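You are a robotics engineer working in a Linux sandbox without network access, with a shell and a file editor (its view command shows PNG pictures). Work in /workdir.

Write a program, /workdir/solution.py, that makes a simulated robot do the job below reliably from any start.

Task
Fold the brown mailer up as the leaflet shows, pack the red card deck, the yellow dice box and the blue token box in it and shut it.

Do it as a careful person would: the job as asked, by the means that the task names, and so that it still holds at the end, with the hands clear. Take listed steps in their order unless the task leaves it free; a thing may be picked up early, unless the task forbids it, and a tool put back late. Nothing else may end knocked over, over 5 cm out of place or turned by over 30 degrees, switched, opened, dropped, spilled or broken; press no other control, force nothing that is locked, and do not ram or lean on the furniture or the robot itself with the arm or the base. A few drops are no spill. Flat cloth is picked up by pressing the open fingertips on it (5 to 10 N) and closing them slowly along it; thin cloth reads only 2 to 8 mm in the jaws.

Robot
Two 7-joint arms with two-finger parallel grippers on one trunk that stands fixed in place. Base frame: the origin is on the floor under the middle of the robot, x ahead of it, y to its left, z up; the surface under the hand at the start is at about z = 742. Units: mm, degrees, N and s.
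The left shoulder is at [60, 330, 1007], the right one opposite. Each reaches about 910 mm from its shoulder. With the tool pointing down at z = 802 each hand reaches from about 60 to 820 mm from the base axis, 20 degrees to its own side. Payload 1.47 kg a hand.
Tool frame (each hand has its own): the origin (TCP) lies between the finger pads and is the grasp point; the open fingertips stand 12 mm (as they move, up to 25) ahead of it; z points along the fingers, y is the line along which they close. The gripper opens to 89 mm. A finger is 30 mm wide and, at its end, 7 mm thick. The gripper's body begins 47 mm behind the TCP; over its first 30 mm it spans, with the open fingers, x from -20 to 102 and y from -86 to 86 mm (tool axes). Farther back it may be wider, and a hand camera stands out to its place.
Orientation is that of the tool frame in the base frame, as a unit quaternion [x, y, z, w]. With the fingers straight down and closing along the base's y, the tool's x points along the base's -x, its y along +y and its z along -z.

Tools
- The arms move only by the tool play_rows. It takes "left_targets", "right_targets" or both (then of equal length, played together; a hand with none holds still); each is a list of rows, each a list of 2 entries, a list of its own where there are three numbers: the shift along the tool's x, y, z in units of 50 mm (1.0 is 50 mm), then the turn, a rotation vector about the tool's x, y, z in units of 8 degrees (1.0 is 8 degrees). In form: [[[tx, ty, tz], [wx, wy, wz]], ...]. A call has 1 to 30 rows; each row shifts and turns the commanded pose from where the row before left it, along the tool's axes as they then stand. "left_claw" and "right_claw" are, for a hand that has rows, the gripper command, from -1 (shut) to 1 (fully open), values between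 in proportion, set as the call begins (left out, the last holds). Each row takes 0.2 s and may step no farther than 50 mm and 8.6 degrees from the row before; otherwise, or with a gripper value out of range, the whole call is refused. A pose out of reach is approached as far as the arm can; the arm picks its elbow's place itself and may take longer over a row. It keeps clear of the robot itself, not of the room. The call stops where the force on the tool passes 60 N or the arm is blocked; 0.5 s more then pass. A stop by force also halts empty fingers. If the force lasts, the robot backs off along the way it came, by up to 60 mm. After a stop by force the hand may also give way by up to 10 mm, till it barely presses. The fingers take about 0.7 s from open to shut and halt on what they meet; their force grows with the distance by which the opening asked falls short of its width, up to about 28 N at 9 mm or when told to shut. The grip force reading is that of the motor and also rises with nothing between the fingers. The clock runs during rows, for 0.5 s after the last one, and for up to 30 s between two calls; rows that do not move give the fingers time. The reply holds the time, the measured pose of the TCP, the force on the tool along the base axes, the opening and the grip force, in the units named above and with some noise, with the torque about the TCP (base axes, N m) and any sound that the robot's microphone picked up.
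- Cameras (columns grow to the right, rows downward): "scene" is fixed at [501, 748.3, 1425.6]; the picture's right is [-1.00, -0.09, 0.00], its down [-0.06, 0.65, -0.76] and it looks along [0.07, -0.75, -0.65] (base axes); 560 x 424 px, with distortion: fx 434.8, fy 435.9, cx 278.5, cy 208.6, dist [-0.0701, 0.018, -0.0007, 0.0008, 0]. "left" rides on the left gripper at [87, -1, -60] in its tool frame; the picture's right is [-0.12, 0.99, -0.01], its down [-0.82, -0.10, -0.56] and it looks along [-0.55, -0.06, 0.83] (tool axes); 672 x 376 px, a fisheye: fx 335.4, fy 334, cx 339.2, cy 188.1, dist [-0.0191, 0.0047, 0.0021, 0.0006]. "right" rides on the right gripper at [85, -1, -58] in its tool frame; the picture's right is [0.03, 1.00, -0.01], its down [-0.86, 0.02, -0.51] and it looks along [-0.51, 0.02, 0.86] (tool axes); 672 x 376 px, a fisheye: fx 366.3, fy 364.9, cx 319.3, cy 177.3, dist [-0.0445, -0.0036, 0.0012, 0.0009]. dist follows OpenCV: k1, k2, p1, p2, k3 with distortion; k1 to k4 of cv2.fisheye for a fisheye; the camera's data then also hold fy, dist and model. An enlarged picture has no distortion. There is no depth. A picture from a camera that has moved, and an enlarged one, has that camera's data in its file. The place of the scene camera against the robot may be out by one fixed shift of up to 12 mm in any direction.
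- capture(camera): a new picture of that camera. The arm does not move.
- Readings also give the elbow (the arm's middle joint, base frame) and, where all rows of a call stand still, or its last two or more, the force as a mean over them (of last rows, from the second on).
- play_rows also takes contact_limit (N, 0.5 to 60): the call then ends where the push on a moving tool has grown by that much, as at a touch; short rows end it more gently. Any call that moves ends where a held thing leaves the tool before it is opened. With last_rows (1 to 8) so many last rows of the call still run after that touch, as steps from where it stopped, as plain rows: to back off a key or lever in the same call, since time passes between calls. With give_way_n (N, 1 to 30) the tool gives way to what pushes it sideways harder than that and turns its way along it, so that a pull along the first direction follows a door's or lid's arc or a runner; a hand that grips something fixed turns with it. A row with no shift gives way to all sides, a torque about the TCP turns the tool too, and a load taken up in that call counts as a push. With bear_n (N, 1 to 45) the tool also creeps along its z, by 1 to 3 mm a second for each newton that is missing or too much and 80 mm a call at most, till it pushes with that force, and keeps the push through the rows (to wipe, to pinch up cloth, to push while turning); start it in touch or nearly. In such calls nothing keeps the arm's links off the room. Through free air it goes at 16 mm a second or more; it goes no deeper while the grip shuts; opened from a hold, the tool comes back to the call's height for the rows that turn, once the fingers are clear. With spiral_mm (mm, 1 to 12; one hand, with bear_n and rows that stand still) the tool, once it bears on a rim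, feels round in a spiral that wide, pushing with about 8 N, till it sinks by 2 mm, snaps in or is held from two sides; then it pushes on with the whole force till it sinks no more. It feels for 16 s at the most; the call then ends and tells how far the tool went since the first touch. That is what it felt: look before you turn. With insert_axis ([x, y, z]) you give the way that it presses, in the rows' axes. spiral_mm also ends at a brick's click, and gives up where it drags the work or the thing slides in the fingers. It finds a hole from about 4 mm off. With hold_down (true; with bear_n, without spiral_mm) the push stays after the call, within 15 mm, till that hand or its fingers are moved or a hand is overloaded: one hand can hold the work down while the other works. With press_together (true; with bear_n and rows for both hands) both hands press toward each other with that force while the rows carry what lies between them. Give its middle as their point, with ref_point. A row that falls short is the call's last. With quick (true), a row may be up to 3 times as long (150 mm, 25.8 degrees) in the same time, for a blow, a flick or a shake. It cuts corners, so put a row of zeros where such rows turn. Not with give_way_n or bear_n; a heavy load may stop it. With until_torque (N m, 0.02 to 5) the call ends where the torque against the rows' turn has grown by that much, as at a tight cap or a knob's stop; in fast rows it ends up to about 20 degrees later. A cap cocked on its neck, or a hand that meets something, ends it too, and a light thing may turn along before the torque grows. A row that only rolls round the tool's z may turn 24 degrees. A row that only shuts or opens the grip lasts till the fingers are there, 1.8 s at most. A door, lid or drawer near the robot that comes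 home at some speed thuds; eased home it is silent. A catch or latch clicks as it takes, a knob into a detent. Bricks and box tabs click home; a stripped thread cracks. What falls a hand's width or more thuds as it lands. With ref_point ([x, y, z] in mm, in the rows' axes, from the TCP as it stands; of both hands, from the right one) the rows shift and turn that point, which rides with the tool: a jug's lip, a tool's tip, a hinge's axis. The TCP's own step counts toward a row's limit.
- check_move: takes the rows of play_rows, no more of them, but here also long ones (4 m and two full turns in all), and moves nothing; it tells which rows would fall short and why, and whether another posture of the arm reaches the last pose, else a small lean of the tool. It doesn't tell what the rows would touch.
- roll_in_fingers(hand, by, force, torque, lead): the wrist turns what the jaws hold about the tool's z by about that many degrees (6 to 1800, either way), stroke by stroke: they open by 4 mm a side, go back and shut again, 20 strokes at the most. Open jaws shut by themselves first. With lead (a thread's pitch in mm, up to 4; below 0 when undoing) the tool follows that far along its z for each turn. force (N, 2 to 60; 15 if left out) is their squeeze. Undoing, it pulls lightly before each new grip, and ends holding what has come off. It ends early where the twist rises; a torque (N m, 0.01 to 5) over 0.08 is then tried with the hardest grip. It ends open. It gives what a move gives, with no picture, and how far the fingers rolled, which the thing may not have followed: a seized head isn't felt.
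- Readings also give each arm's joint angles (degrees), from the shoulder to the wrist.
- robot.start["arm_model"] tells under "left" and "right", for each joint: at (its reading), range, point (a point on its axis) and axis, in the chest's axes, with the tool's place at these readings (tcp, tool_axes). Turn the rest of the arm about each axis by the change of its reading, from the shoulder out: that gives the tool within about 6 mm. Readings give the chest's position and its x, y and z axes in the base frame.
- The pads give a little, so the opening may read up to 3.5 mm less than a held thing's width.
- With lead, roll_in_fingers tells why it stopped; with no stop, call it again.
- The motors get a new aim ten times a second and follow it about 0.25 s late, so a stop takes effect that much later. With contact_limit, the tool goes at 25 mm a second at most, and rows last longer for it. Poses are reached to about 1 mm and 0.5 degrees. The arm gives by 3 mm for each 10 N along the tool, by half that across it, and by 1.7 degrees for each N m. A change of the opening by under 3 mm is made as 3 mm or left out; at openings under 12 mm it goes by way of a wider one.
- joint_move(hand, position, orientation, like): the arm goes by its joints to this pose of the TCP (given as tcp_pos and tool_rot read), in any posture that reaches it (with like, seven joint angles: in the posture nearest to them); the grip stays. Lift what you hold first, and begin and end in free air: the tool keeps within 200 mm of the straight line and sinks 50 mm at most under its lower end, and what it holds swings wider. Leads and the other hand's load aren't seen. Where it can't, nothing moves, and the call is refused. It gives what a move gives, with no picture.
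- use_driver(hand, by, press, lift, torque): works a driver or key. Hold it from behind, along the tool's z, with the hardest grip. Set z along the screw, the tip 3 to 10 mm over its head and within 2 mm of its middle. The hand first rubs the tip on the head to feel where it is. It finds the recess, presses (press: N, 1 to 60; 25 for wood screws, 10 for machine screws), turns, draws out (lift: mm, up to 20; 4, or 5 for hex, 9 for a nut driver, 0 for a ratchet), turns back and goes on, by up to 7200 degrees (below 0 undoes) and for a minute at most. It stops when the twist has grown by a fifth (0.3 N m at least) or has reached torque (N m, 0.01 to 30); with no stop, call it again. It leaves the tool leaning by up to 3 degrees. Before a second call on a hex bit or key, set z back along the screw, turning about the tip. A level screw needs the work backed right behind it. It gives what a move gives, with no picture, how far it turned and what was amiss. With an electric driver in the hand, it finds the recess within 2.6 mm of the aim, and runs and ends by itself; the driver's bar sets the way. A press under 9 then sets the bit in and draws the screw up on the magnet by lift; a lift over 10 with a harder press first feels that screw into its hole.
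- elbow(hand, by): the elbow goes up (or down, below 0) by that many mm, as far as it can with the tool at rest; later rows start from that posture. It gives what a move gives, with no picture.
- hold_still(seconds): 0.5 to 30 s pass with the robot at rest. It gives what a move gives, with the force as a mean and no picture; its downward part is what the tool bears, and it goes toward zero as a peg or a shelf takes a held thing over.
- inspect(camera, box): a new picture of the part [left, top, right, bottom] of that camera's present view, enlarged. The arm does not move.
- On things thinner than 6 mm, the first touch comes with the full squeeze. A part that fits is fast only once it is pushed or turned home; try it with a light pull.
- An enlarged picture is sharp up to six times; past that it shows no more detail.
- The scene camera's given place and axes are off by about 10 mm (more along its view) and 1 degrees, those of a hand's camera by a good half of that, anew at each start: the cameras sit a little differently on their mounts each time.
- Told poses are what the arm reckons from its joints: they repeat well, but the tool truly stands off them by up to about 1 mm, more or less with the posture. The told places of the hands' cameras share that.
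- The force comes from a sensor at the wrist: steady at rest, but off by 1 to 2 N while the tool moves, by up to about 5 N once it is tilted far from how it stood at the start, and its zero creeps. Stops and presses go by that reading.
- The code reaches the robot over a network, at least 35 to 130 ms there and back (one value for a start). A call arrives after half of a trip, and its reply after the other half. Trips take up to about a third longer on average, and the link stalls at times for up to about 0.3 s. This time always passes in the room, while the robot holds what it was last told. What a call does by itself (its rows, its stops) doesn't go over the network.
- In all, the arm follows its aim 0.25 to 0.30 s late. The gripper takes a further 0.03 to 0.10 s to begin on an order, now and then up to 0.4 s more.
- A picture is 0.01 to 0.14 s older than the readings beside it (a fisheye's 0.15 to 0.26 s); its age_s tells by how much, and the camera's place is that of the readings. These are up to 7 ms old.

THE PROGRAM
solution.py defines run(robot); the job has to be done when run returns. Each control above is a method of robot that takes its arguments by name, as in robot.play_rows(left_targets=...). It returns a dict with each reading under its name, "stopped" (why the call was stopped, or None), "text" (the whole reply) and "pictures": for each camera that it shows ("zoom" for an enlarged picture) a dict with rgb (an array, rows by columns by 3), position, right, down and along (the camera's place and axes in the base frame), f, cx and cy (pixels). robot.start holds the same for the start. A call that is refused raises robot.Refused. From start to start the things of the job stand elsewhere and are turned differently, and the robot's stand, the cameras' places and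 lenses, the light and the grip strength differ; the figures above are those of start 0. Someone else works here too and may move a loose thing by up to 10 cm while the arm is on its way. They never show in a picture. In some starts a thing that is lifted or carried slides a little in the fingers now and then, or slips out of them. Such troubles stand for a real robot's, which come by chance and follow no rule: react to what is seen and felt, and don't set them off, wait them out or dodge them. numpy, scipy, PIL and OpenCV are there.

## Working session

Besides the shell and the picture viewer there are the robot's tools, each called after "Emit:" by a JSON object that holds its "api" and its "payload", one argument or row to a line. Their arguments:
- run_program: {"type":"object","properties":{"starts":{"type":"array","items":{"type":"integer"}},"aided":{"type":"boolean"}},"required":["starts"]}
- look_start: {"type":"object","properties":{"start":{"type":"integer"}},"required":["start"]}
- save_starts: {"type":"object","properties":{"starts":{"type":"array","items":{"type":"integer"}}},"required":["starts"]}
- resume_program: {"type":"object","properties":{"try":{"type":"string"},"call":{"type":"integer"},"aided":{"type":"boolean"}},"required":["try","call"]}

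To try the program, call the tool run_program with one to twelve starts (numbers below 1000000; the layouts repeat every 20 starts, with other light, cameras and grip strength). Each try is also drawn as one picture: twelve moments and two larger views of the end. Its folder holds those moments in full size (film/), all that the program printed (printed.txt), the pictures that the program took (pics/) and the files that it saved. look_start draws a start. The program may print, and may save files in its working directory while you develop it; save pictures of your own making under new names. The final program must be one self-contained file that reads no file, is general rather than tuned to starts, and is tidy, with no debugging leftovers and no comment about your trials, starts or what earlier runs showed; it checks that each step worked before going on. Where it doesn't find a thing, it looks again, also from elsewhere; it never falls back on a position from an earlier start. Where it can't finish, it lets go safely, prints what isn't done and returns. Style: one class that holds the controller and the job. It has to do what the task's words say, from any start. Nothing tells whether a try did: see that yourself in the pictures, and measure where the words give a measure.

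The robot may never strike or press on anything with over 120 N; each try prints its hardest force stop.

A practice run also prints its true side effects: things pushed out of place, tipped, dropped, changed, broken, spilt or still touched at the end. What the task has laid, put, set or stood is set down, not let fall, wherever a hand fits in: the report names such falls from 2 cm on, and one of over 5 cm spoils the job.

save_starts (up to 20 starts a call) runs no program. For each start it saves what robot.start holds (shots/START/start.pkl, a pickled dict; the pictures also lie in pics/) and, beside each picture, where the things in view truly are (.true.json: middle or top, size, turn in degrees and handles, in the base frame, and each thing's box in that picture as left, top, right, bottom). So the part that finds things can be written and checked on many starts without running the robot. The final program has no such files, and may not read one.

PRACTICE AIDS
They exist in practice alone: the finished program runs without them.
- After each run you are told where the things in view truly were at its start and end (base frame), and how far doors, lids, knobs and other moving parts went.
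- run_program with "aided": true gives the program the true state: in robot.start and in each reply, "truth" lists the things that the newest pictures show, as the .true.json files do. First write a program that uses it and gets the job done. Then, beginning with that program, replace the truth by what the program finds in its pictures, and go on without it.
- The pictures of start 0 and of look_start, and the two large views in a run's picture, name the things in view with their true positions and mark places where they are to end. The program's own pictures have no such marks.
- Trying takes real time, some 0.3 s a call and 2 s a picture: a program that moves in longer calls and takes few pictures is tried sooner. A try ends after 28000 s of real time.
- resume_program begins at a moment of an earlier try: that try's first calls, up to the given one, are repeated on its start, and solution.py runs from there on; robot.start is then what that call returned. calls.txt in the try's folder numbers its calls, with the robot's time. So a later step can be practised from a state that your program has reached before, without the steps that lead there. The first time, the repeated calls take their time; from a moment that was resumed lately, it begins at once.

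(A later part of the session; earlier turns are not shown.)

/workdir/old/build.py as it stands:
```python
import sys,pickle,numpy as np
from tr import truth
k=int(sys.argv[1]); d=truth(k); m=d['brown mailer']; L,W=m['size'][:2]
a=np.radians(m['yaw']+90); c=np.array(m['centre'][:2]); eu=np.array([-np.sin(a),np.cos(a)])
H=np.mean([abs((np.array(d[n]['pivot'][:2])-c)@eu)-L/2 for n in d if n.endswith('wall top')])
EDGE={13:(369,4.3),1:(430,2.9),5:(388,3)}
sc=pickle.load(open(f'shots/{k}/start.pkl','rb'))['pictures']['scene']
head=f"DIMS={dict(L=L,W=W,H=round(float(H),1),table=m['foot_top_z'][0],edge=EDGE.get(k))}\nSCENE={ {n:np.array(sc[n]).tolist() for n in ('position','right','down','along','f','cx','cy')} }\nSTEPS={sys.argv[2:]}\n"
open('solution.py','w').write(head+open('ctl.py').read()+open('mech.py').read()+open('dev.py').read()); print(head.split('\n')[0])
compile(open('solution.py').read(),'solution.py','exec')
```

```bash
cd /workdir && cat -n job.py | sed -n 420,670p; cat tail.py dev.py build.py
```

```text
   420	                  {hand: 0}, step=25)
   421	        self.move({hand: (p, R)})
   422	        self.move({-hand: held}, step=12)
   423	        self.rep('down', hand, -hand)
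   424	        self.go({hand: [self.side_arc(hand, a) for a in span(18, 85, 6)]}, still=2)
   425	        self.rep('85', hand)
   426	        self.go({hand: [self.side_arc(hand, a) for a in span(85, 38, 8)]})
   427	        self.state[f'{NAME[hand]} outer wall'] = 44
   428	        self.move({hand: self.shifted(hand, V(0, hand * 30, 25))})
   429	
   430	    def nudge(self, hand):
   431	        """Tip the lid forward by its wing, so that the back ears sit down on the base."""
   432	        R = lean(hand, -X - hand * 0.3 * Y, out=25)
   433	        p = V(self.W / 2, hand * (self.L / 2 + 18), self.H + self.W - 28)
   434	        self.move({hand: [(p + V(0, hand * 90, 0), R), (p + V(75, hand * 90, 0), R), (p + 75 * X, R)]})
   435	        self.go({hand: (p - 8 * X, R)}, step=15, still=5)
   436	        self.rep('nudge', hand)
   437	        self.move({hand: (p + 35 * X, R)}, step=6)
   438	        self.state['back wall'] = 89
   439	        self.move({hand: (p + V(35, hand * 90, 0), R)})
   440	        self.rep('nudged', hand)
   441	
   442	    def roll_arc(self, hand, b, opening):
   443	        """The open fingers astride the side wall, the inner one having turned the inner wall by this angle."""
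   444	        r = np.interp(b, [60, 180], [30, 38])
   445	        inboard = 6.7 * sin(b / 2) + r * sin(b) - 1.5 * cos(b)
   446	        z = self.H + 1.5 + 6.7 * cos(b / 2) + r * cos(b) + 1.5 * sin(b)
   447	        return V(-5, hand * (self.L / 2 - inboard + opening / 2), z - setback(opening)), aim(-Z, -X)
   448	
   449	    def roll(self, hand):
   450	        """Stand the side wall up, roll its inner wall over the ears and pinch its tabs into their slots."""
   451	        p, R = self.side_arc(hand, 38)
   452	        self.move({hand: [(p + V(0, hand * 40, 50), R), (p + V(0, hand * 35, 0), R)]})
   453	        self.go({hand: [self.side_arc(hand, a) for a in span(38, 85, 8)]})
   454	        self.move({hand: [self.shifted(hand, V(0, hand * 65, -10)), self.roll_arc(hand, -40, 54)]}, {hand: 54})
   455	        self.go({hand: [self.roll_arc(hand, b, 54) for b in span(-10, 120, 10)]})
   456	        self.rep('b120', hand)
   457	        for b, opening in ((135, 44), (150, 36)):
   458	            self.go({hand: self.roll_arc(hand, b, opening)}, {hand: opening}, still=1)
   459	        R = aim(-Z, -X)
   460	        for opening, outward in ((32, -16), (20, -10), (0, -4.5), (0, 5), (0, -4.5)):
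   461	            self.go({hand: (V(-5, hand * (self.L / 2 + 1.5 + outward), self.H - 55), R)}, {hand: opening}, step=8, still=3)
   462	            self.rep(f'o{opening} {outward}', hand)
   463	        self.grip(hand, 30)
   464	        self.move({hand: self.shifted(hand, 75 * Z)})
   465	        self.rep('off', hand)
   466	        self.move({hand: [self.pose(hand)] * 3 + [(V(0, hand * (self.L / 2 - 6), self.H + 8), R)]}, {hand: 0})
   467	        self.bear(hand, 15)
   468	        self.wait(2)
   469	        self.rep('seated', hand)
   470	        self.state.update({f'{NAME[hand]} {part}': 90 for part in ('outer wall', 'wall top', 'inner wall')})
   471	        self.move({hand: self.shifted(hand, V(-30, hand * 10, 70))})
   472	
   473	    def side_wall(self, hand):
   474	        parts = [f'{NAME[hand]} {part}' for part in ('outer wall', 'inner wall')]
   475	        self.bring(-hand, self.side_place(hand))
   476	        for _ in range(3):
   477	            if self.angle(parts[0]) < 30:
   478	                self.raise_side(hand)
   479	                self.rest(hand)
   480	                self.look(parts[0])
   481	        self.nudge(hand)
   482	        self.roll(hand)
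   483	        self.rest(hand)
   484	        self.look(*parts)
   485	        if self.angle(parts[0]) < 80:
   486	            raise RuntimeError(f'the {NAME[hand]} side wall does not lock')
   487	
   488	    # ---- packing
   489	
   490	    def pack(self, name):
   491	        """Lay one thing on the stack in the middle of the mailer."""
   492	        for _ in range(5):
   493	            self.make_room()
   494	            p, along = self.item(name)
   495	            hand = LEFT if p[1] > 0 else RIGHT
   496	            if self.take(hand, name) and self.lay_in(hand, name):
   497	                self.packed.append(name)
   498	            self.move({hand: (self.pose(hand)[0] * V(1, 1, 0) + V(-30, 0, 280), self.pose(hand)[1])}, {hand: 0})
   499	            self.rest(hand)
   500	            if name in self.packed:
   501	                return
   502	        raise RuntimeError(f'the {name} could not be packed')
   503	
   504	    def take(self, hand, name):
   505	        """Grip a thing by its long sides. True if it is in the fingers."""
   506	        def grasp():
   507	            p, along = self.item(name)
   508	            return p + (5 - setback(self.state[name, 'W'])) * Z, aim(-Z, along * np.sign(along @ V(-0.1, -hand, 0)))
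   509	
   510	        p, R = grasp()
   511	        self.travel(hand, p + 280 * Z - 30 * X, R)
   512	        self.move({hand: (p + 85 * Z, R)}, {hand: 89})
   513	        if not self.still_there(hand, name):
   514	            return False
   515	        p, R = grasp()
   516	        width = self.state[name, 'W']
   517	        self.move({hand: (p + 25 * Z, R)}, {hand: min(width + 24, 89)})
   518	        if self.go({hand: (p, R)}, step=6, contact_limit=6):
   519	            self.go({hand: (p, R)}, {hand: width - 8}, still=3)
   520	            self.rep('grasp', hand)
   521	            if width - 6 < self.read(hand, 'opening') < width + 5:
   522	                return True
   523	            self.grip(hand, width + 20)
   524	        self.move({hand: self.shifted(hand, 50 * Z)})
   525	        return False
   526	
   527	    def lay_in(self, hand, name):
   528	        """Carry the gripped thing into the mailer and set it down, close to the back wall. True if it lies there."""
   529	        p, R = self.pose(hand)
   530	        Q, width = aim(-Z, -X), self.state[name, 'W']
   531	        floor = 3 + sum(self.state[n, 'H'] for n in self.packed)
   532	        x = self.W / 2 - max(3 + self.state[name, 'L'] / 2, 49)
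   533	        low, high = p[2] + 28, p[2] + self.H + 10
   534	        beside = hand * max(self.L / 2 + 170, abs(p[1]))
   535	        self.carrying = True
   536	        held = self.go({hand: [(V(*p[:2], low), R), (V(p[0], beside, low), R), (V(-25, hand * (self.L / 2 + 160), low), Q),
   537	                               (V(-25, hand * (self.L / 2 + 90), low), Q), (V(-25, hand * (self.L / 2 + 45), high), Q),
   538	                               (V(-25, 0, high), Q), (V(x - 4, 0, high), Q)]}, still=2)
   539	        if held:
   540	            self.state.update(zip([(name, n) for n in (*PLACE, 'floor')],
   541	                                  (*(self.origin + self.axes @ V(x - 4, 0, 0))[:2], self.state['turn'], self.H + 10)))
   542	            share = self.fit([self.capture(NAME[hand])], {(name, 'x'): 8, (name, 'y'): 2, (name, 'floor'): 2}, (30, 20, 10, 5), name)
   543	            self.rep_items(name, share)
   544	            slid = np.clip(self.item(name)[0][0] - (x - 4), -15, 15) if share > 0.4 else 0.0
   545	            self.go({hand: (V(x - slid, 0, high), Q)})
   546	            self.go({hand: (V(x - slid, 0, p[2] + floor - 5), Q)}, step=5, contact_limit=5)
   547	            self.rep('set', hand)
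   548	        self.carrying = False
   549	        down = held and self.tip(hand)[2] < p[2] + floor + 8
   550	        self.grip(hand, width + 8)
   551	        self.move({hand: self.shifted(hand, (self.H + 15) * Z)})
   552	        return down
   553	
   554	    # ---- the lid
   555	
   556	    def wing_arc(self, hand, b, opening):
   557	        """The open fingers astride the upright lid's edge, the near one having turned the wing by this angle."""
   558	        r, R = 41, turn(Y, 90 - self.angle('back wall') - self.angle('lid'))
   559	        hinge = V(self.W / 2 + self.H * cos(self.angle('back wall')), 0, self.H + 1.5)
   560	        x = -r * sin(b) + 1.5 * cos(b) + opening / 2
   561	        y = self.L / 2 - 11.5 + r * cos(b) + 1.5 * sin(b) - setback(opening) + 2
   562	        return hinge + R @ V(x, hand * y, 0.47 * self.W), R @ lean(hand, -hand * Y, out=68)
   563	
   564	    def wing(self, hand):
   565	        name = f'{NAME[hand]} lid wing'
   566	        self.bring(-hand, self.side_place(hand))
   567	        for _ in range(2):
   568	            p, R = self.wing_arc(hand, -35, 54)
   569	            self.travel(hand, p + V(-10, hand * 65, 70), R, 20)
   570	            self.move({hand: [(p + hand * 45 * Y, R), (p, R)]}, {hand: 54})
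   571	            self.go({hand: [self.wing_arc(hand, b, 54) for b in span(-20, 115, 10)]}, still=2)
   572	            self.rep('b115', hand)
   573	            for b, opening in ((132, 36), (148, 26), (162, 16)):
   574	                self.go({hand: self.wing_arc(hand, b, opening)}, {hand: opening}, still=1)
   575	            self.wait(5)
   576	            self.rep('b162', hand)
   577	            p, R = self.wing_arc(hand, 80, 54)
   578	            self.go({hand: [self.wing_arc(hand, b, 54) for b in (135, 120, 100)] + [(p, R)]}, {hand: 54})
   579	            self.state[name] = 94
   580	            self.move({hand: (p + hand * 50 * Y, R)})
   581	            self.move({hand: (p + V(0, hand * 80, 70), R)}, {hand: 0})
   582	            self.rest(hand)
   583	            self.look(name)
   584	            if self.angle(name) > 80:
   585	                return
   586	        raise RuntimeError(f'the {name} does not stay folded')
   587	
   588	    def steady(self, hand):
   589	        """Bear on the top of the side wall, clear of the wing."""
   590	        R = lean(hand, X, out=52)
   591	        p = V(-5, hand * (self.L / 2 - 6), self.H + 9)
   592	        self.travel(hand, p + V(-20, hand * 70, 90), R)
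   593	        self.move({hand: [(p + V(-10, hand * 40, 30), R), (p + 5 * Z, R)]}, {hand: 0})
   594	        self.bear(hand, 22)
   595	        self.rep('steady', hand)
   596	
   597	    def flap_pose(self, lid, flap):
   598	        """The left hand holding the tuck flap by its side edge, at these angles of lid and flap."""
   599	        along = turn(Y, -lid - flap) @ Z
   600	        p = V(self.W / 2, self.L / 2 - 31, self.H + 1.5) + (self.W - 4.5) * turn(Y, -lid) @ Z + 22 * along
   601	        return p, aim(-Y, -along)
   602	
   603	    def crease_flap(self):
   604	        lid = self.angle('back wall') + self.angle('lid') - 90
   605	        p, R = self.flap_pose(lid, self.angle('tuck flap'))
   606	        self.travel(LEFT, p + V(0, 90, 40), R, 50)
   607	        self.move({LEFT: [(p + 60 * Y, R), (p, R)]}, {LEFT: 60})
   608	        self.go({LEFT: (p, R)}, {LEFT: 0}, still=3)
   609	        self.rep('pinched', LEFT)
   610	        self.go({LEFT: [self.flap_pose(*angles) for angles in ((5, 20), (10, 40), (15, 55), (20, 70), (30, 78), (40, 82))]})
   611	        self.wait(4)
   612	        self.rep('creased', LEFT, RIGHT)
   613	        self.go({LEFT: [self.flap_pose(*angles) for angles in ((34, 70), (28, 58), (22, 47))]}, still=1)
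   614	        self.grip(LEFT, 20)
   615	        self.state.update({'lid': 112 - self.angle('back wall'), 'tuck flap': 47})
   616	        self.move({LEFT: self.shifted(LEFT, 45 * Y)})
   617	        self.rep('out', LEFT)
   618	
   619	    def roof_pose(self, lid, flap):
   620	        """The left hand's open fingers astride the flap's crease: one pushes the flap, the other follows the lid."""
   621	        up, along = turn(Y, -lid) @ Z, turn(Y, -lid - flap) @ Z
   622	        ridge = V(self.W / 2, self.L / 2 - 45, self.H + 1.5) + (self.W - 4.5) * up
   623	        front = ridge + 38 * along + 1.5 * np.cross(Y, along)
   624	        gap = (ridge - front) @ np.cross(Y, up) + 3.5
   625	        across = (gap * np.cross(Y, up) - np.sqrt(STRIDE ** 2 - gap ** 2) * up) / STRIDE
   626	        R = aim(-Y, np.cross(across, Y))
   627	        return front + across * STRIDE / 2 + 15 * R[:, 0], R
   628	
   629	    def shut_arc(self, a):
   630	        """The left hand's rear finger on the lid, which stands at this angle."""
   631	        up = turn(Y, -a) @ Z
   632	        rear = V(self.W / 2, self.L / 2 - 45, self.H + 1.5) + (self.W - 48) * up + 1.5 * np.cross(Y, up)
   633	        return rear + V(-STRIDE / 2, 0, 15), aim(-Y, Z)
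   634	
   635	    def tuck(self):
   636	        """Bend the flap under, lead it in behind the front wall and press the lid home."""
   637	        p, R = self.roof_pose(22, 52)
   638	        over = p + 35 * R[:, 0]
   639	        self.elbow(LEFT, 170)
   640	        self.move({LEFT: [(over + 60 * Y, R), (over, R)]}, {LEFT: STRIDE})
   641	        apex = 2 * np.degrees(np.arcsin((self.H - 6) / 2 / (self.W - 4.5)))
   642	        entry = V(90 - apex, 90 + apex / 2)  # lid and flap as the flap's edge just passes the front wall
   643	        for path in (span((22, 52), entry + (-20, -4), 10), [entry + by for by in ((-14, 5), (-8, 12), (-3, 12), (2, 11), (8, 7))]):
   644	            self.go({LEFT: [self.roof_pose(*angles) for angles in path]}, still=2, step=12)
   645	            self.rep(f'{path[-1]}', LEFT)
   646	        self.go({LEFT: self.shut_arc(entry[0] + 13)}, step=6, still=2)
   647	        self.go({LEFT: [self.shut_arc(a) for a in span(entry[0] + 13, 87, 3)]}, still=2)
   648	        self.rep('87', LEFT, RIGHT)
   649	        self.bear(LEFT, 12)
   650	        self.wait(4)
   651	        self.state.update({'lid': 88, 'tuck flap': 90, 'left lid wing': 90, 'right lid wing': 90})
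   652	        self.move({LEFT: self.shifted(LEFT, 110 * Z), RIGHT: self.shifted(RIGHT, V(0, -30, 90))}, step=20)
   653	        self.grip(LEFT, 0)
   654	        self.rest(LEFT, RIGHT)
   655	        self.look('lid', 'tuck flap')
   656	
   657	    def free_hands(self):
   658	        if self.holder:
   659	            self.let_go()
   660	        self.rest(LEFT, RIGHT)
   661	
   662	    def shut(self):
   663	        self.free_hands()
   664	        self.look()
   665	        self.steady(RIGHT)
   666	        self.crease_flap()
   667	        self.tuck()
   668	
    # ---- the whole job

    def steps(self):
        """The steps in the leaflet's order, each with what is still to do from it on."""
        yield 'finding the mailer', self.survey
        yield 'raising the front and back walls', self.long_walls
        first, second = self.sides()
        for hand in (second, first):
            yield f'folding the {NAME[hand]} ears', lambda: self.ears(hand)
        for hand in (first, second):
            yield f'rolling the {NAME[hand]} side wall', lambda: self.side_wall(hand)
        yield 'letting go of the mailer', self.free_hands
        for name in ITEMS:
            yield f'packing the {name}', lambda: self.pack(name)
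        for hand in (RIGHT, LEFT):
            yield f'folding the {NAME[hand]} wing', lambda: self.wing(hand)
        yield 'shutting the lid', self.shut

    def back_off(self):
        """Let go of whatever is held and lift the hands clear."""
        self.carrying = False
        for hand in NAME:
            self.grip(hand, min(self.read(hand, 'opening') + 20, 89))
            self.go({hand: self.shifted(hand, -70 * self.pose(hand)[1][:, 2])}, step=10, contact_limit=15)
            self.go({hand: self.shifted(hand, 60 * Z)}, step=10, contact_limit=15)

    def run(self):
        for what, step in self.steps():
            try:
                step()
            except (RuntimeError, self.robot.Refused) as trouble:
                print(f'Not done: {what} and all that follows it, because {trouble}.')
                self.back_off()
                return
        print('Done: the mailer is folded, packed and shut.')


def run(robot):
    Job(robot).run()

import pickle,time
np.set_printoptions(precision=1,suppress=True,linewidth=200)
SH=lambda n:''.join(w[0] for w in n.split()).upper()
class Spy:
    def __init__(s,robot):
        s.robot=robot; s.Refused=robot.Refused; s.truth={}; s.fresh={}; s.n=0; s.start=robot.start; s.note(s.start); s.f=open('log.txt','w')
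        if 'arm_model' not in s.start: s.start=dict(s.hold_still(seconds=0.5),arm_model=None)
    def log(s,*a): print(*a,file=s.f,flush=True)
    def note(s,r,add=False):
        t={t['name'].replace('brown mailer ',''):t for t in r.get('truth',[])}; s.fresh={**s.fresh,**t} if add else t; s.truth.update(t)
    def __getattr__(s,name):
        def f(**kw):
            r=getattr(s.robot,name)(**kw); s.n+=1; s.note(r,name in('capture','inspect'))
            if name in('play_rows','joint_move','hold_still'):
                extra=[l[:100] for l in r['text'].split('\n') if not l.startswith(('left_','right_','time','chest','left joints','right joints','stops so'))]
                if extra: s.log('   #',s.n,extra)
            return r
        return f
class Dev(Job):
    def ang(s):
        F=s.robot.fresh; m=F.get('brown mailer')
        return ' '.join(f"{SH(n)}={t['now']:.0f}" for n,t in sorted(F.items()) if 'now' in t and abs(t['now'])>1.5 and (abs(t['now']-90)>1.5 or n in('lid','tuck flap')))+(f" M={s.axes.T@(V(*m['centre'])-s.origin)} {m['yaw']+90-s.state['turn']:.0f} t{m['tilt']}" if m else '')
    def rep(s,tag,*hands):
        s.robot.log(f"[{s.robot.n} {s.now['time']:.0f}s]",tag,*[f"{NAME[h][0]}:{s.tip(h)} f{s.force(h)} o{s.read(h,'opening'):.0f}" for h in hands],s.ang())
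    def rep_look(s,views,share):
        F=s.robot.fresh; m=F.get('brown mailer')
        s.robot.log(f"[{s.robot.n} {s.now['time']:.0f}s] LOOK {share:.2f} {s.place()}",f"err{s.place()-V(*m['centre'][:2],m['yaw']+90)}" if m else '',*[f"{SH(n)}={s.angle(n):.0f}"+(f"({F[n]['now']:.0f})" if n in F and abs(F[n]['now']-s.angle(n))>2.5 else '') for n in list(blank(1,1,1))[1:] if min(abs(s.angle(n)),abs(s.angle(n)-90))>2.5 or n in F and abs(F[n]['now']-s.angle(n))>2.5])
        pickle.dump(dict(s.saved(),now={k:v for k,v in s.now.items() if k!='pictures'},truth=F),open(f'look{s.robot.n:03d}.pkl','wb'))
    def rep_items(s,name=None,share=0):
        o=[]
        for n in [name] if name else [n for n in ITEMS if n not in s.packed]:
            e=V(*[s.state.get((n,i),0) for i in('x','y','turn','L','W')]); t=s.robot.fresh.get(n)
            if t: e-=V(*t['centre'][:2],t['yaw'],*t['size'][:2]); e[2]=(e[2]+90)%180-90
            o.append(f"{n[:3]}{' err' if t else ''}{e}")
        s.robot.log(f'[{s.robot.n}] items {share:.2f}',*o)
    def saved(s):
        d={k:v for k,v in s.__dict__.items() if k not in('robot','now','aimed','scene')}
        d['scene']={k:v for k,v in s.scene.items() if np.size(v)<20}; return d
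def run(robot):
    s=Dev(Spy(robot)); t0=time.process_time()
    if SAVED:
        s.__dict__.update(pickle.loads(SAVED)); s.scene['free']=np.zeros((424,560))
    for i,(what,step) in enumerate(s.steps()):
        if not FIRST<=i<=LAST: continue
        s.robot.log('==',i,what,'after call',s.robot.n)
        if i: pickle.dump(s.saved(),open(f'step{i}.pkl','wb'))
        try: step()
        except (RuntimeError,robot.Refused) as e:
            print('TROUBLE',i,what,e); s.rep(f'TROUBLE {e}',LEFT,RIGHT); s.robot.log(s.read(1,'joint angles'),s.read(-1,'joint angles')); s.pictures(LEFT,RIGHT); break
        if i==0: s.robot.log('dims',V(s.L,s.W,s.H,s.table),V(*s.edge))
    print('cpu',round(time.process_time()-t0))
"""build.py [first last [run dir with stepN.pkl]] | final"""
import sys,re,glob
def source(): return ''.join(open(f'/workdir/{f}.py').read() for f in('head','ctl','see','job','tail'))
if __name__=='__main__':
    a=sys.argv[1:]; s=source()
    if a==['final']: s=re.sub(r'(?m)^ *self\.rep(_\w+)?\(.*\n','',s)
    else:
        first,last=map(int,a[:2]) if a else (0,99)
        saved=open(glob.glob(f'runs/{a[2]}/**/step{first}.pkl',recursive=True)[0],'rb').read() if first else None
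        s+=f"FIRST,LAST,SAVED={first},{last},{saved!r}\n"+open('dev.py').read()
    compile(s,'solution.py','exec'); open('solution.py','w').write(s); print('built',len(s.split('\n')))
```

```bash
cd /workdir && cat see.py
```

```text
    # ---- seeing

    def balls(self, hand):
        """Balls (x, y, z, radius) that hold the arm and its gripper, in the base frame."""
        points = self.skeleton(hand, self.read(hand, 'joint angles'))[2]
        R = Rot.from_quat(self.read(hand, 'tool_rot')).as_matrix()
        grip = gripper_balls(self.read(hand, 'opening')) + V(0, 0, 0, 3)
        grip[:, :3] = grip[:, :3] @ R.T + self.read(hand, 'tcp_pos')
        arm = [span((*points[i], r), (*points[j], r), 40) for i, j, r in ((1, 3, 85), (3, 4, 100), (4, 6, 80))]
        return np.vstack([grip] + arm)

    def project(self, view, points, state=None):
        """Pixels of points of the base frame, with the camera's mounting error taken out."""
        state = state or self.state
        fix = V(*[state.get((view['camera'], i), 0.0) for i in range(6)])
        d = ((points - view['position']) @ view['axes'] - fix[:3]) @ cv2.Rodrigues(np.radians(fix[3:]))[0]
        xy = d[..., :2] / np.maximum(d[..., 2:], 1e-3)
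        r, k = np.linalg.norm(xy, axis=-1, keepdims=True) + 1e-9, view.get('dist')
        if view.get('model') == 'fisheye':
            t = np.arctan(r)
            xy = xy * t * np.polyval([k[3], k[2], k[1], k[0], 1], np.minimum(t, 1.25) ** 2) / r
        elif k is not None:
            xy = xy * np.polyval([k[4], k[1], k[0], 1], np.minimum(r * r, 1.5))
        return np.clip(xy * (view['f'], view.get('fy', view['f'])) + (view['cx'], view['cy']), -5e3, 5e3)

    def view(self, camera, pictures):
        """A picture with the things' colours and the robot's own parts marked in it."""
        kind = 'zoom' if 'zoom' in pictures else camera
        view = dict(pictures[kind], camera=camera)
        view['axes'] = np.column_stack([view['right'], view['down'], view['along']])
        rgb = view['smooth'] = cv2.GaussianBlur(view['rgb'].astype(np.float32), (0, 0), 0.8) + 12
        ratios = -np.diff(np.log(rgb))
        if kind not in self.grey:
            plain = ratios[(rgb.max(2) > 60) & (np.abs(ratios).sum(2) < 0.6)]
            self.grey[kind] = np.median(plain[plain.sum(1) < np.percentile(plain.sum(1), 20) + 0.25], 0)
        a, b = np.moveaxis(ratios - self.grey[kind], 2, 0)
        hue, strength = np.degrees(np.arctan2(b, a)), np.hypot(a, b)
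        for thing, (low, high, weak, strong) in COLOURS.items():
            mask = ((hue > low) & (hue < high) & (strength > weak) & (strength < strong)).astype(np.uint8)
            if thing in ITEMS:  # fill in their labels
                joined = cv2.morphologyEx(mask, cv2.MORPH_CLOSE, np.ones((5, 5)))
                for contour in cv2.findContours(joined, cv2.RETR_EXTERNAL, cv2.CHAIN_APPROX_SIMPLE)[0]:
                    cv2.fillConvexPoly(mask, cv2.convexHull(contour), 1)
            view[thing] = mask.astype(np.float32)
        free = cv2.erode((rgb.max(2) > 18).astype(np.uint8), np.ones((5, 5)), borderValue=0)
        for hand in NAME:
            balls = self.balls(hand)
            d = (balls[:, :3] - view['position']) @ view['axes']
            ahead = (d[:, 2] > 0.3 * np.linalg.norm(d, axis=1)) & (d[:, 2] > balls[:, 3])
            for uv, radius, depth in zip(self.project(view, balls[ahead, :3]), balls[ahead, 3], d[ahead]):
                depth = np.sqrt(depth[2] * np.linalg.norm(depth))
                cv2.circle(free, (int(uv[0]), int(uv[1])), int(view['f'] * radius / depth) + 2, 0, -1)
        view['free'] = free.astype(np.float32)
        return view

    def corners(self, state, thing=MAILER):
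        """The corners of a thing's panels in the base frame: [face, corner, xyz]. A box is one thick panel."""
        if thing in ITEMS:
            x, y, a, floor, *size = (state[thing, n] for n in ('x', 'y', 'turn', 'floor', 'L', 'W', 'H'))
            cube = oblong(-0.5, 0.5, -0.5, 0.5) + V([Z], [0 * Z])
            return cube * size @ turn(Z, a).T + V(x, y, state['table'] + floor)
        panels = folded(state).values()
        faces = np.array([np.vstack([c + side * 1.5 * n for c, n in panels]) for side in (1, -1)])
        return faces @ turn(Z, state['turn']).T + V(state['x'], state['y'], state['table'])

    def rims(self, thing=MAILER):
        """Weights that turn the corners into points round each panel; each point's panel; which are no corners."""
        weights, owners, on_edge, first = [], [], [], 0
        outlines = self.corners(self.state, thing)[:1] if thing in ITEMS else [c for c, _ in folded(self.state).values()]
        eye = np.eye(sum(map(len, outlines)))
        for k, outline in enumerate(outlines):
            for i in range(len(outline)):
                j = (i + 1) % len(outline)
                n = int(np.linalg.norm(outline[j] - outline[i]) / 7) + 1
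                weights += [eye[first + i] * (1 - f) + eye[first + j] * f for f in np.arange(n) / n]
                owners += [k] * n
                on_edge += [False] + [True] * (n - 1)
            first += len(outline)
        return np.array(weights), np.array(owners), np.array(on_edge), thing

    def outline(self, view, state, rims):
        """The model drawn into a view: its mask, and the points on its silhouette with their face and normal."""
        weights, owners, on_edge, thing = rims
        uv = self.project(view, weights @ self.corners(state, thing), state)
        mask, normals = np.zeros(view['free'].shape, np.uint8), np.zeros_like(uv[0])
        for k in range(owners[-1] + 1):
            loops = uv[:, owners == k]
            for loop in loops:
                cv2.fillPoly(mask, [np.round(loop * 8).astype(np.int32)], 1, shift=3)
            loop = loops.mean(0)
            way = np.sign(cv2.contourArea(loop.astype(np.float32), oriented=True))
            normals[owners == k] = unit(np.roll(loop, -1, 0) - np.roll(loop, 1, 0))[:, ::-1] * (way, -way)
        face = ((uv[1] - uv[0]) * normals).sum(1) > 0
        uv = np.where(face[:, None], uv[1], uv[0])
        mask = mask.astype(np.float32)
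        keep = on_edge & (sample(mask, uv + V(2.5, 5)[:, None, None] * normals).max(0) < 0.3)
        keep &= sample(view['free'], uv + V(-3, 3)[:, None, None] * normals).min(0) > 0.9
        return mask, np.flatnonzero(keep), face[keep].astype(int), uv[keep], normals[keep]

    @staticmethod
    def borders(view, inside, uv, normals, reach):
        """How far along each normal the picture passes from inside to outside; nan where it does not."""
        steps = np.arange(-reach - 3, reach + 4)
        line = uv[:, None] + steps[:, None] * normals[:, None]
        inside, rgb = sample(inside, line), sample(view['smooth'], line)
        thing, ground = (unit((rgb * part[..., None]).sum(1)) for part in (inside, 1 - inside))
        tint = unit(thing - ground * (thing * ground).sum(1, keepdims=True))  # blind to shadows on the ground
        contrast = (rgb * tint[:, None]).sum(2)
        drop = contrast[:, 2:-4] - contrast[:, 4:-2]
        fits = (inside[:, :-6] > 0.5) & (inside[:, 6:] < 0.5) & (drop > 3)
        fits[:, 1:-1] &= (drop[:, 1:-1] >= drop[:, :-2]) & (drop[:, 1:-1] > drop[:, 2:])
        best = (fits * drop / (1 + np.abs(steps[3:-3]) / 4))[:, 1:-1].argmax(1) + 1
        a, b, c = (drop[np.arange(len(uv)), best + i] for i in (-1, 0, 1))
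        return np.where(fits[np.arange(len(uv)), best], steps[best + 3] + 0.5 * (c - a) / np.maximum(2 * b - a - c, 1e-3), np.nan)

    def fit(self, views, free, reaches=(16, 12, 8, 5, 3, 3), thing=MAILER):
        """Fit the free values ({name: how far it may be out}) to a thing's outline. The share that matches."""
        state, rims, names = self.state, self.rims(thing), list(free)
        first, slack = V(*[state.get(n, 0.0) for n in names]), V(*free.values())
        values = first.copy()
        for reach in reaches:
            trials = [{**state, n: v + 0.1} for n, v in zip(names, values)]
            shapes = [rims[0] @ self.corners(trial, thing) for trial in trials]
            misses, slopes = [np.zeros(0)], [np.zeros((0, len(names)))]
            for view in views:
                _, points, faces, uv, normals = self.outline(view, state, rims)
                if len(points):
                    halo = view['camera'], 'halo'  # how far blur and shadow put every edge outward, in pixels
                    misses.append(self.borders(view, view[thing], uv, normals, reach) - state.get(halo, 0.0))
                    moved = [self.project(view, shape[faces, points], trial) for trial, shape in zip(trials, shapes)]
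                    slopes.append(((moved - uv) * normals).sum(2).T / 0.1 + [n == halo for n in names])
            miss, J = np.nan_to_num(np.concatenate(misses), nan=1e3), np.vstack(slopes)
            weight = 0.3 / (1 + (miss / (reach / 2)) ** 2) ** 2
            step = np.linalg.solve((J.T * weight) @ J + np.diag(slack ** -2), J.T @ (weight * miss) + (first - values) / slack ** 2)
            values += step
            state.update(zip(names, values))
        return (np.abs(miss - J @ step) < 2).sum() / max(len(miss), 25)

    def mismatch(self, views, state, rims):
        """How many pixels speak against the model in this state."""
        return sum((np.abs(self.outline(view, state, rims)[0] - view[MAILER]) * view['free']).sum() for view in views)

    def from_above(self, views, layer, height, pixel):
        """The views' layers laid onto a level plane and averaged; also the plane's points."""
        grid = table_grid(height, pixel)
        total, count = 0.0, 1e-3
        for view in views:
            uv = self.project(view, grid)
            free = sample(view['free'], uv)
            total, count = total + (free.T * sample(layer(view), uv).T).T, count + free
        return (total.T / count.T).T.astype(np.float32), grid

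    def find_blank(self, views):
        flat = [corners for corners, _ in folded(self.state).values() if corners[:, 2].max() < 20]
        score, *place = self.search(views, MAILER, flat, range(-90, 91, 3), 5.0)
        self.state.update(zip(PLACE, place))
        return score > 0.45

    def search(self, views, thing, shapes, turns, pixel):
        """Search the whole table for a flat shape in the thing's colour: how well it fits (to 1), x, y and turn."""
        plan, grid = self.from_above(views, lambda view: view[thing], self.table + 12 * (thing in ITEMS), pixel)
        half, found = int(max(np.linalg.norm(shape, axis=1).max() for shape in shapes) / pixel) + 8, []
        for a in turns:
            inner = np.zeros((2 * half + 1,) * 2, np.float32)
            for shape in shapes:
                cv2.fillPoly(inner, [np.round((shape @ turn(Z, a).T)[:, 1::-1] / pixel + half).astype(np.int32)], 1)
            ring = cv2.dilate(inner, np.ones((13, 13))) - inner
            score = cv2.filter2D(plan, -1, inner / inner.sum() - ring / ring.sum(), borderType=cv2.BORDER_CONSTANT)
            found.append((score.max(), *grid[np.unravel_index(score.argmax(), score.shape)][:2], float(a)))
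        return max(found)

    def find_item(self, views, name):
        """Search the table for one of the things to pack, and measure it. True if it is there."""
        size = V(*ITEMS[name])
        shape = oblong(-0.5, 0.5, -0.5, 0.5) * size
        score, *place = self.search(views, name, [shape], range(0, 180, 10), 3.0)
        if score < 0.5:
            return False
        self.state.update({(name, n): value for n, value in zip([*PLACE, 'floor', *'LWH'], [*place, 0.0, *size])})
        free = {(name, n): slack for n, slack in {**PLACE, 'L': 6, 'W': 4, 'H': 0.7}.items()}
        return self.fit(views, free, (10, 8, 5, 3, 3), name) > 0.4

    def find_edge(self, views):
        """The table's front edge, as its x at y = 0 and its turn."""
        evidence, count = 0.0, 1e-3
        for view in views:
            rgb, grid = self.from_above([view], lambda view: np.log(view['smooth']), self.table, 2.0)
            bare = self.from_above([view], lambda view: 1 - view[MAILER], self.table, 2.0)[0]
            bare = cv2.erode((bare > 0.95).astype(np.float32), np.ones((9, 15)))
            step = cv2.blur(np.roll(rgb, -2, 0) - np.roll(rgb, 2, 0), (15, 1))
            step = np.abs(step.mean(2)) + 4 * np.abs(np.diff(step)).sum(2)
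            evidence, count = evidence + bare * step / (step + 0.15), count + bare
        x, y = grid[..., 0], grid[..., 1]
        near, found = np.abs(y - self.origin[1]) < 400, []
        for a in np.arange(-25, 25, 0.4):
            line = np.round((x + np.tan(np.radians(a)) * y)[near] / 2).astype(int).clip(0)
            score = np.bincount(line, evidence[near]) / (np.bincount(line, count[near]) + 100)
            score[:130] = score[int((self.origin[0] + np.tan(np.radians(a)) * self.origin[1]) / 2):] = 0
            found.append((score.max(), 2.0 * score.argmax(), a))
        self.edge = max(found)[1:]

    def pictures(self, *hands):
        """Views from these hands' cameras and, enlarged round the mailer, from the scene camera."""
        self.wait(0.5)
        centre = self.project(self.scene, self.origin + self.axes @ V(50, 0, 70))
        half = 340 * self.scene['f'] / np.linalg.norm(self.origin - self.scene['position'])
        box = np.clip([centre - half, centre + half], 0, self.scene['free'].shape[::-1]).astype(int).ravel().tolist()
        return [self.capture(NAME[hand]) for hand in hands] + [self.view('scene', self.robot.inspect(camera='scene', box=box)['pictures'])]

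    def capture(self, camera):
        return self.view(camera, self.robot.capture(camera=camera)['pictures'])

    def climb(self, views, steps):
        """Change the named values ({name: step}) for as long as the model then covers the card better."""
        rims = self.rims()
        least = self.mismatch(views, self.state, rims)
        for scale in (1, 0.4, 0.15):
            before = np.inf
            while least < before:
                before = least
                for name, step in steps.items():
                    for sign in (1, -1):
                        trial = {**self.state, name: self.angle(name) + sign * scale * step}
                        cost = self.mismatch(views, trial, rims)
                        if cost < least - 30:
                            least, self.state = cost, trial

    def angle(self, crease):
        return self.state.get(crease, 0.0)

    def look(self, *creases, hands=(LEFT, RIGHT)):
        """Find the mailer's place and its creases' angles anew; the named creases may be far out."""
        expected = dict(self.state)
        loose = {**PLACE, **{name: 4 for name in blank(self.L, self.W, self.H) if name != 'base'}}
        for again in (False, True):
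            if again:
                self.rest(*[hand for hand in hands if hand != self.holder])
            self.state, views = dict(expected), self.pictures(*hands)
            self.fit(views, PLACE, (16, 10))
            self.climb(views, dict.fromkeys(creases, 16))
            share = self.fit(views, loose)
            if share < 0.75:
                self.state = dict(expected)
                self.climb(views, {'x': 40, 'y': 40, 'turn': 12, **dict.fromkeys(creases + ('back wall', 'lid'), 16)})
                share = self.fit(views, loose)
            self.rep_look(views, share)
            if share > 0.55:
                return views
        raise RuntimeError('the mailer is not to be seen')
```

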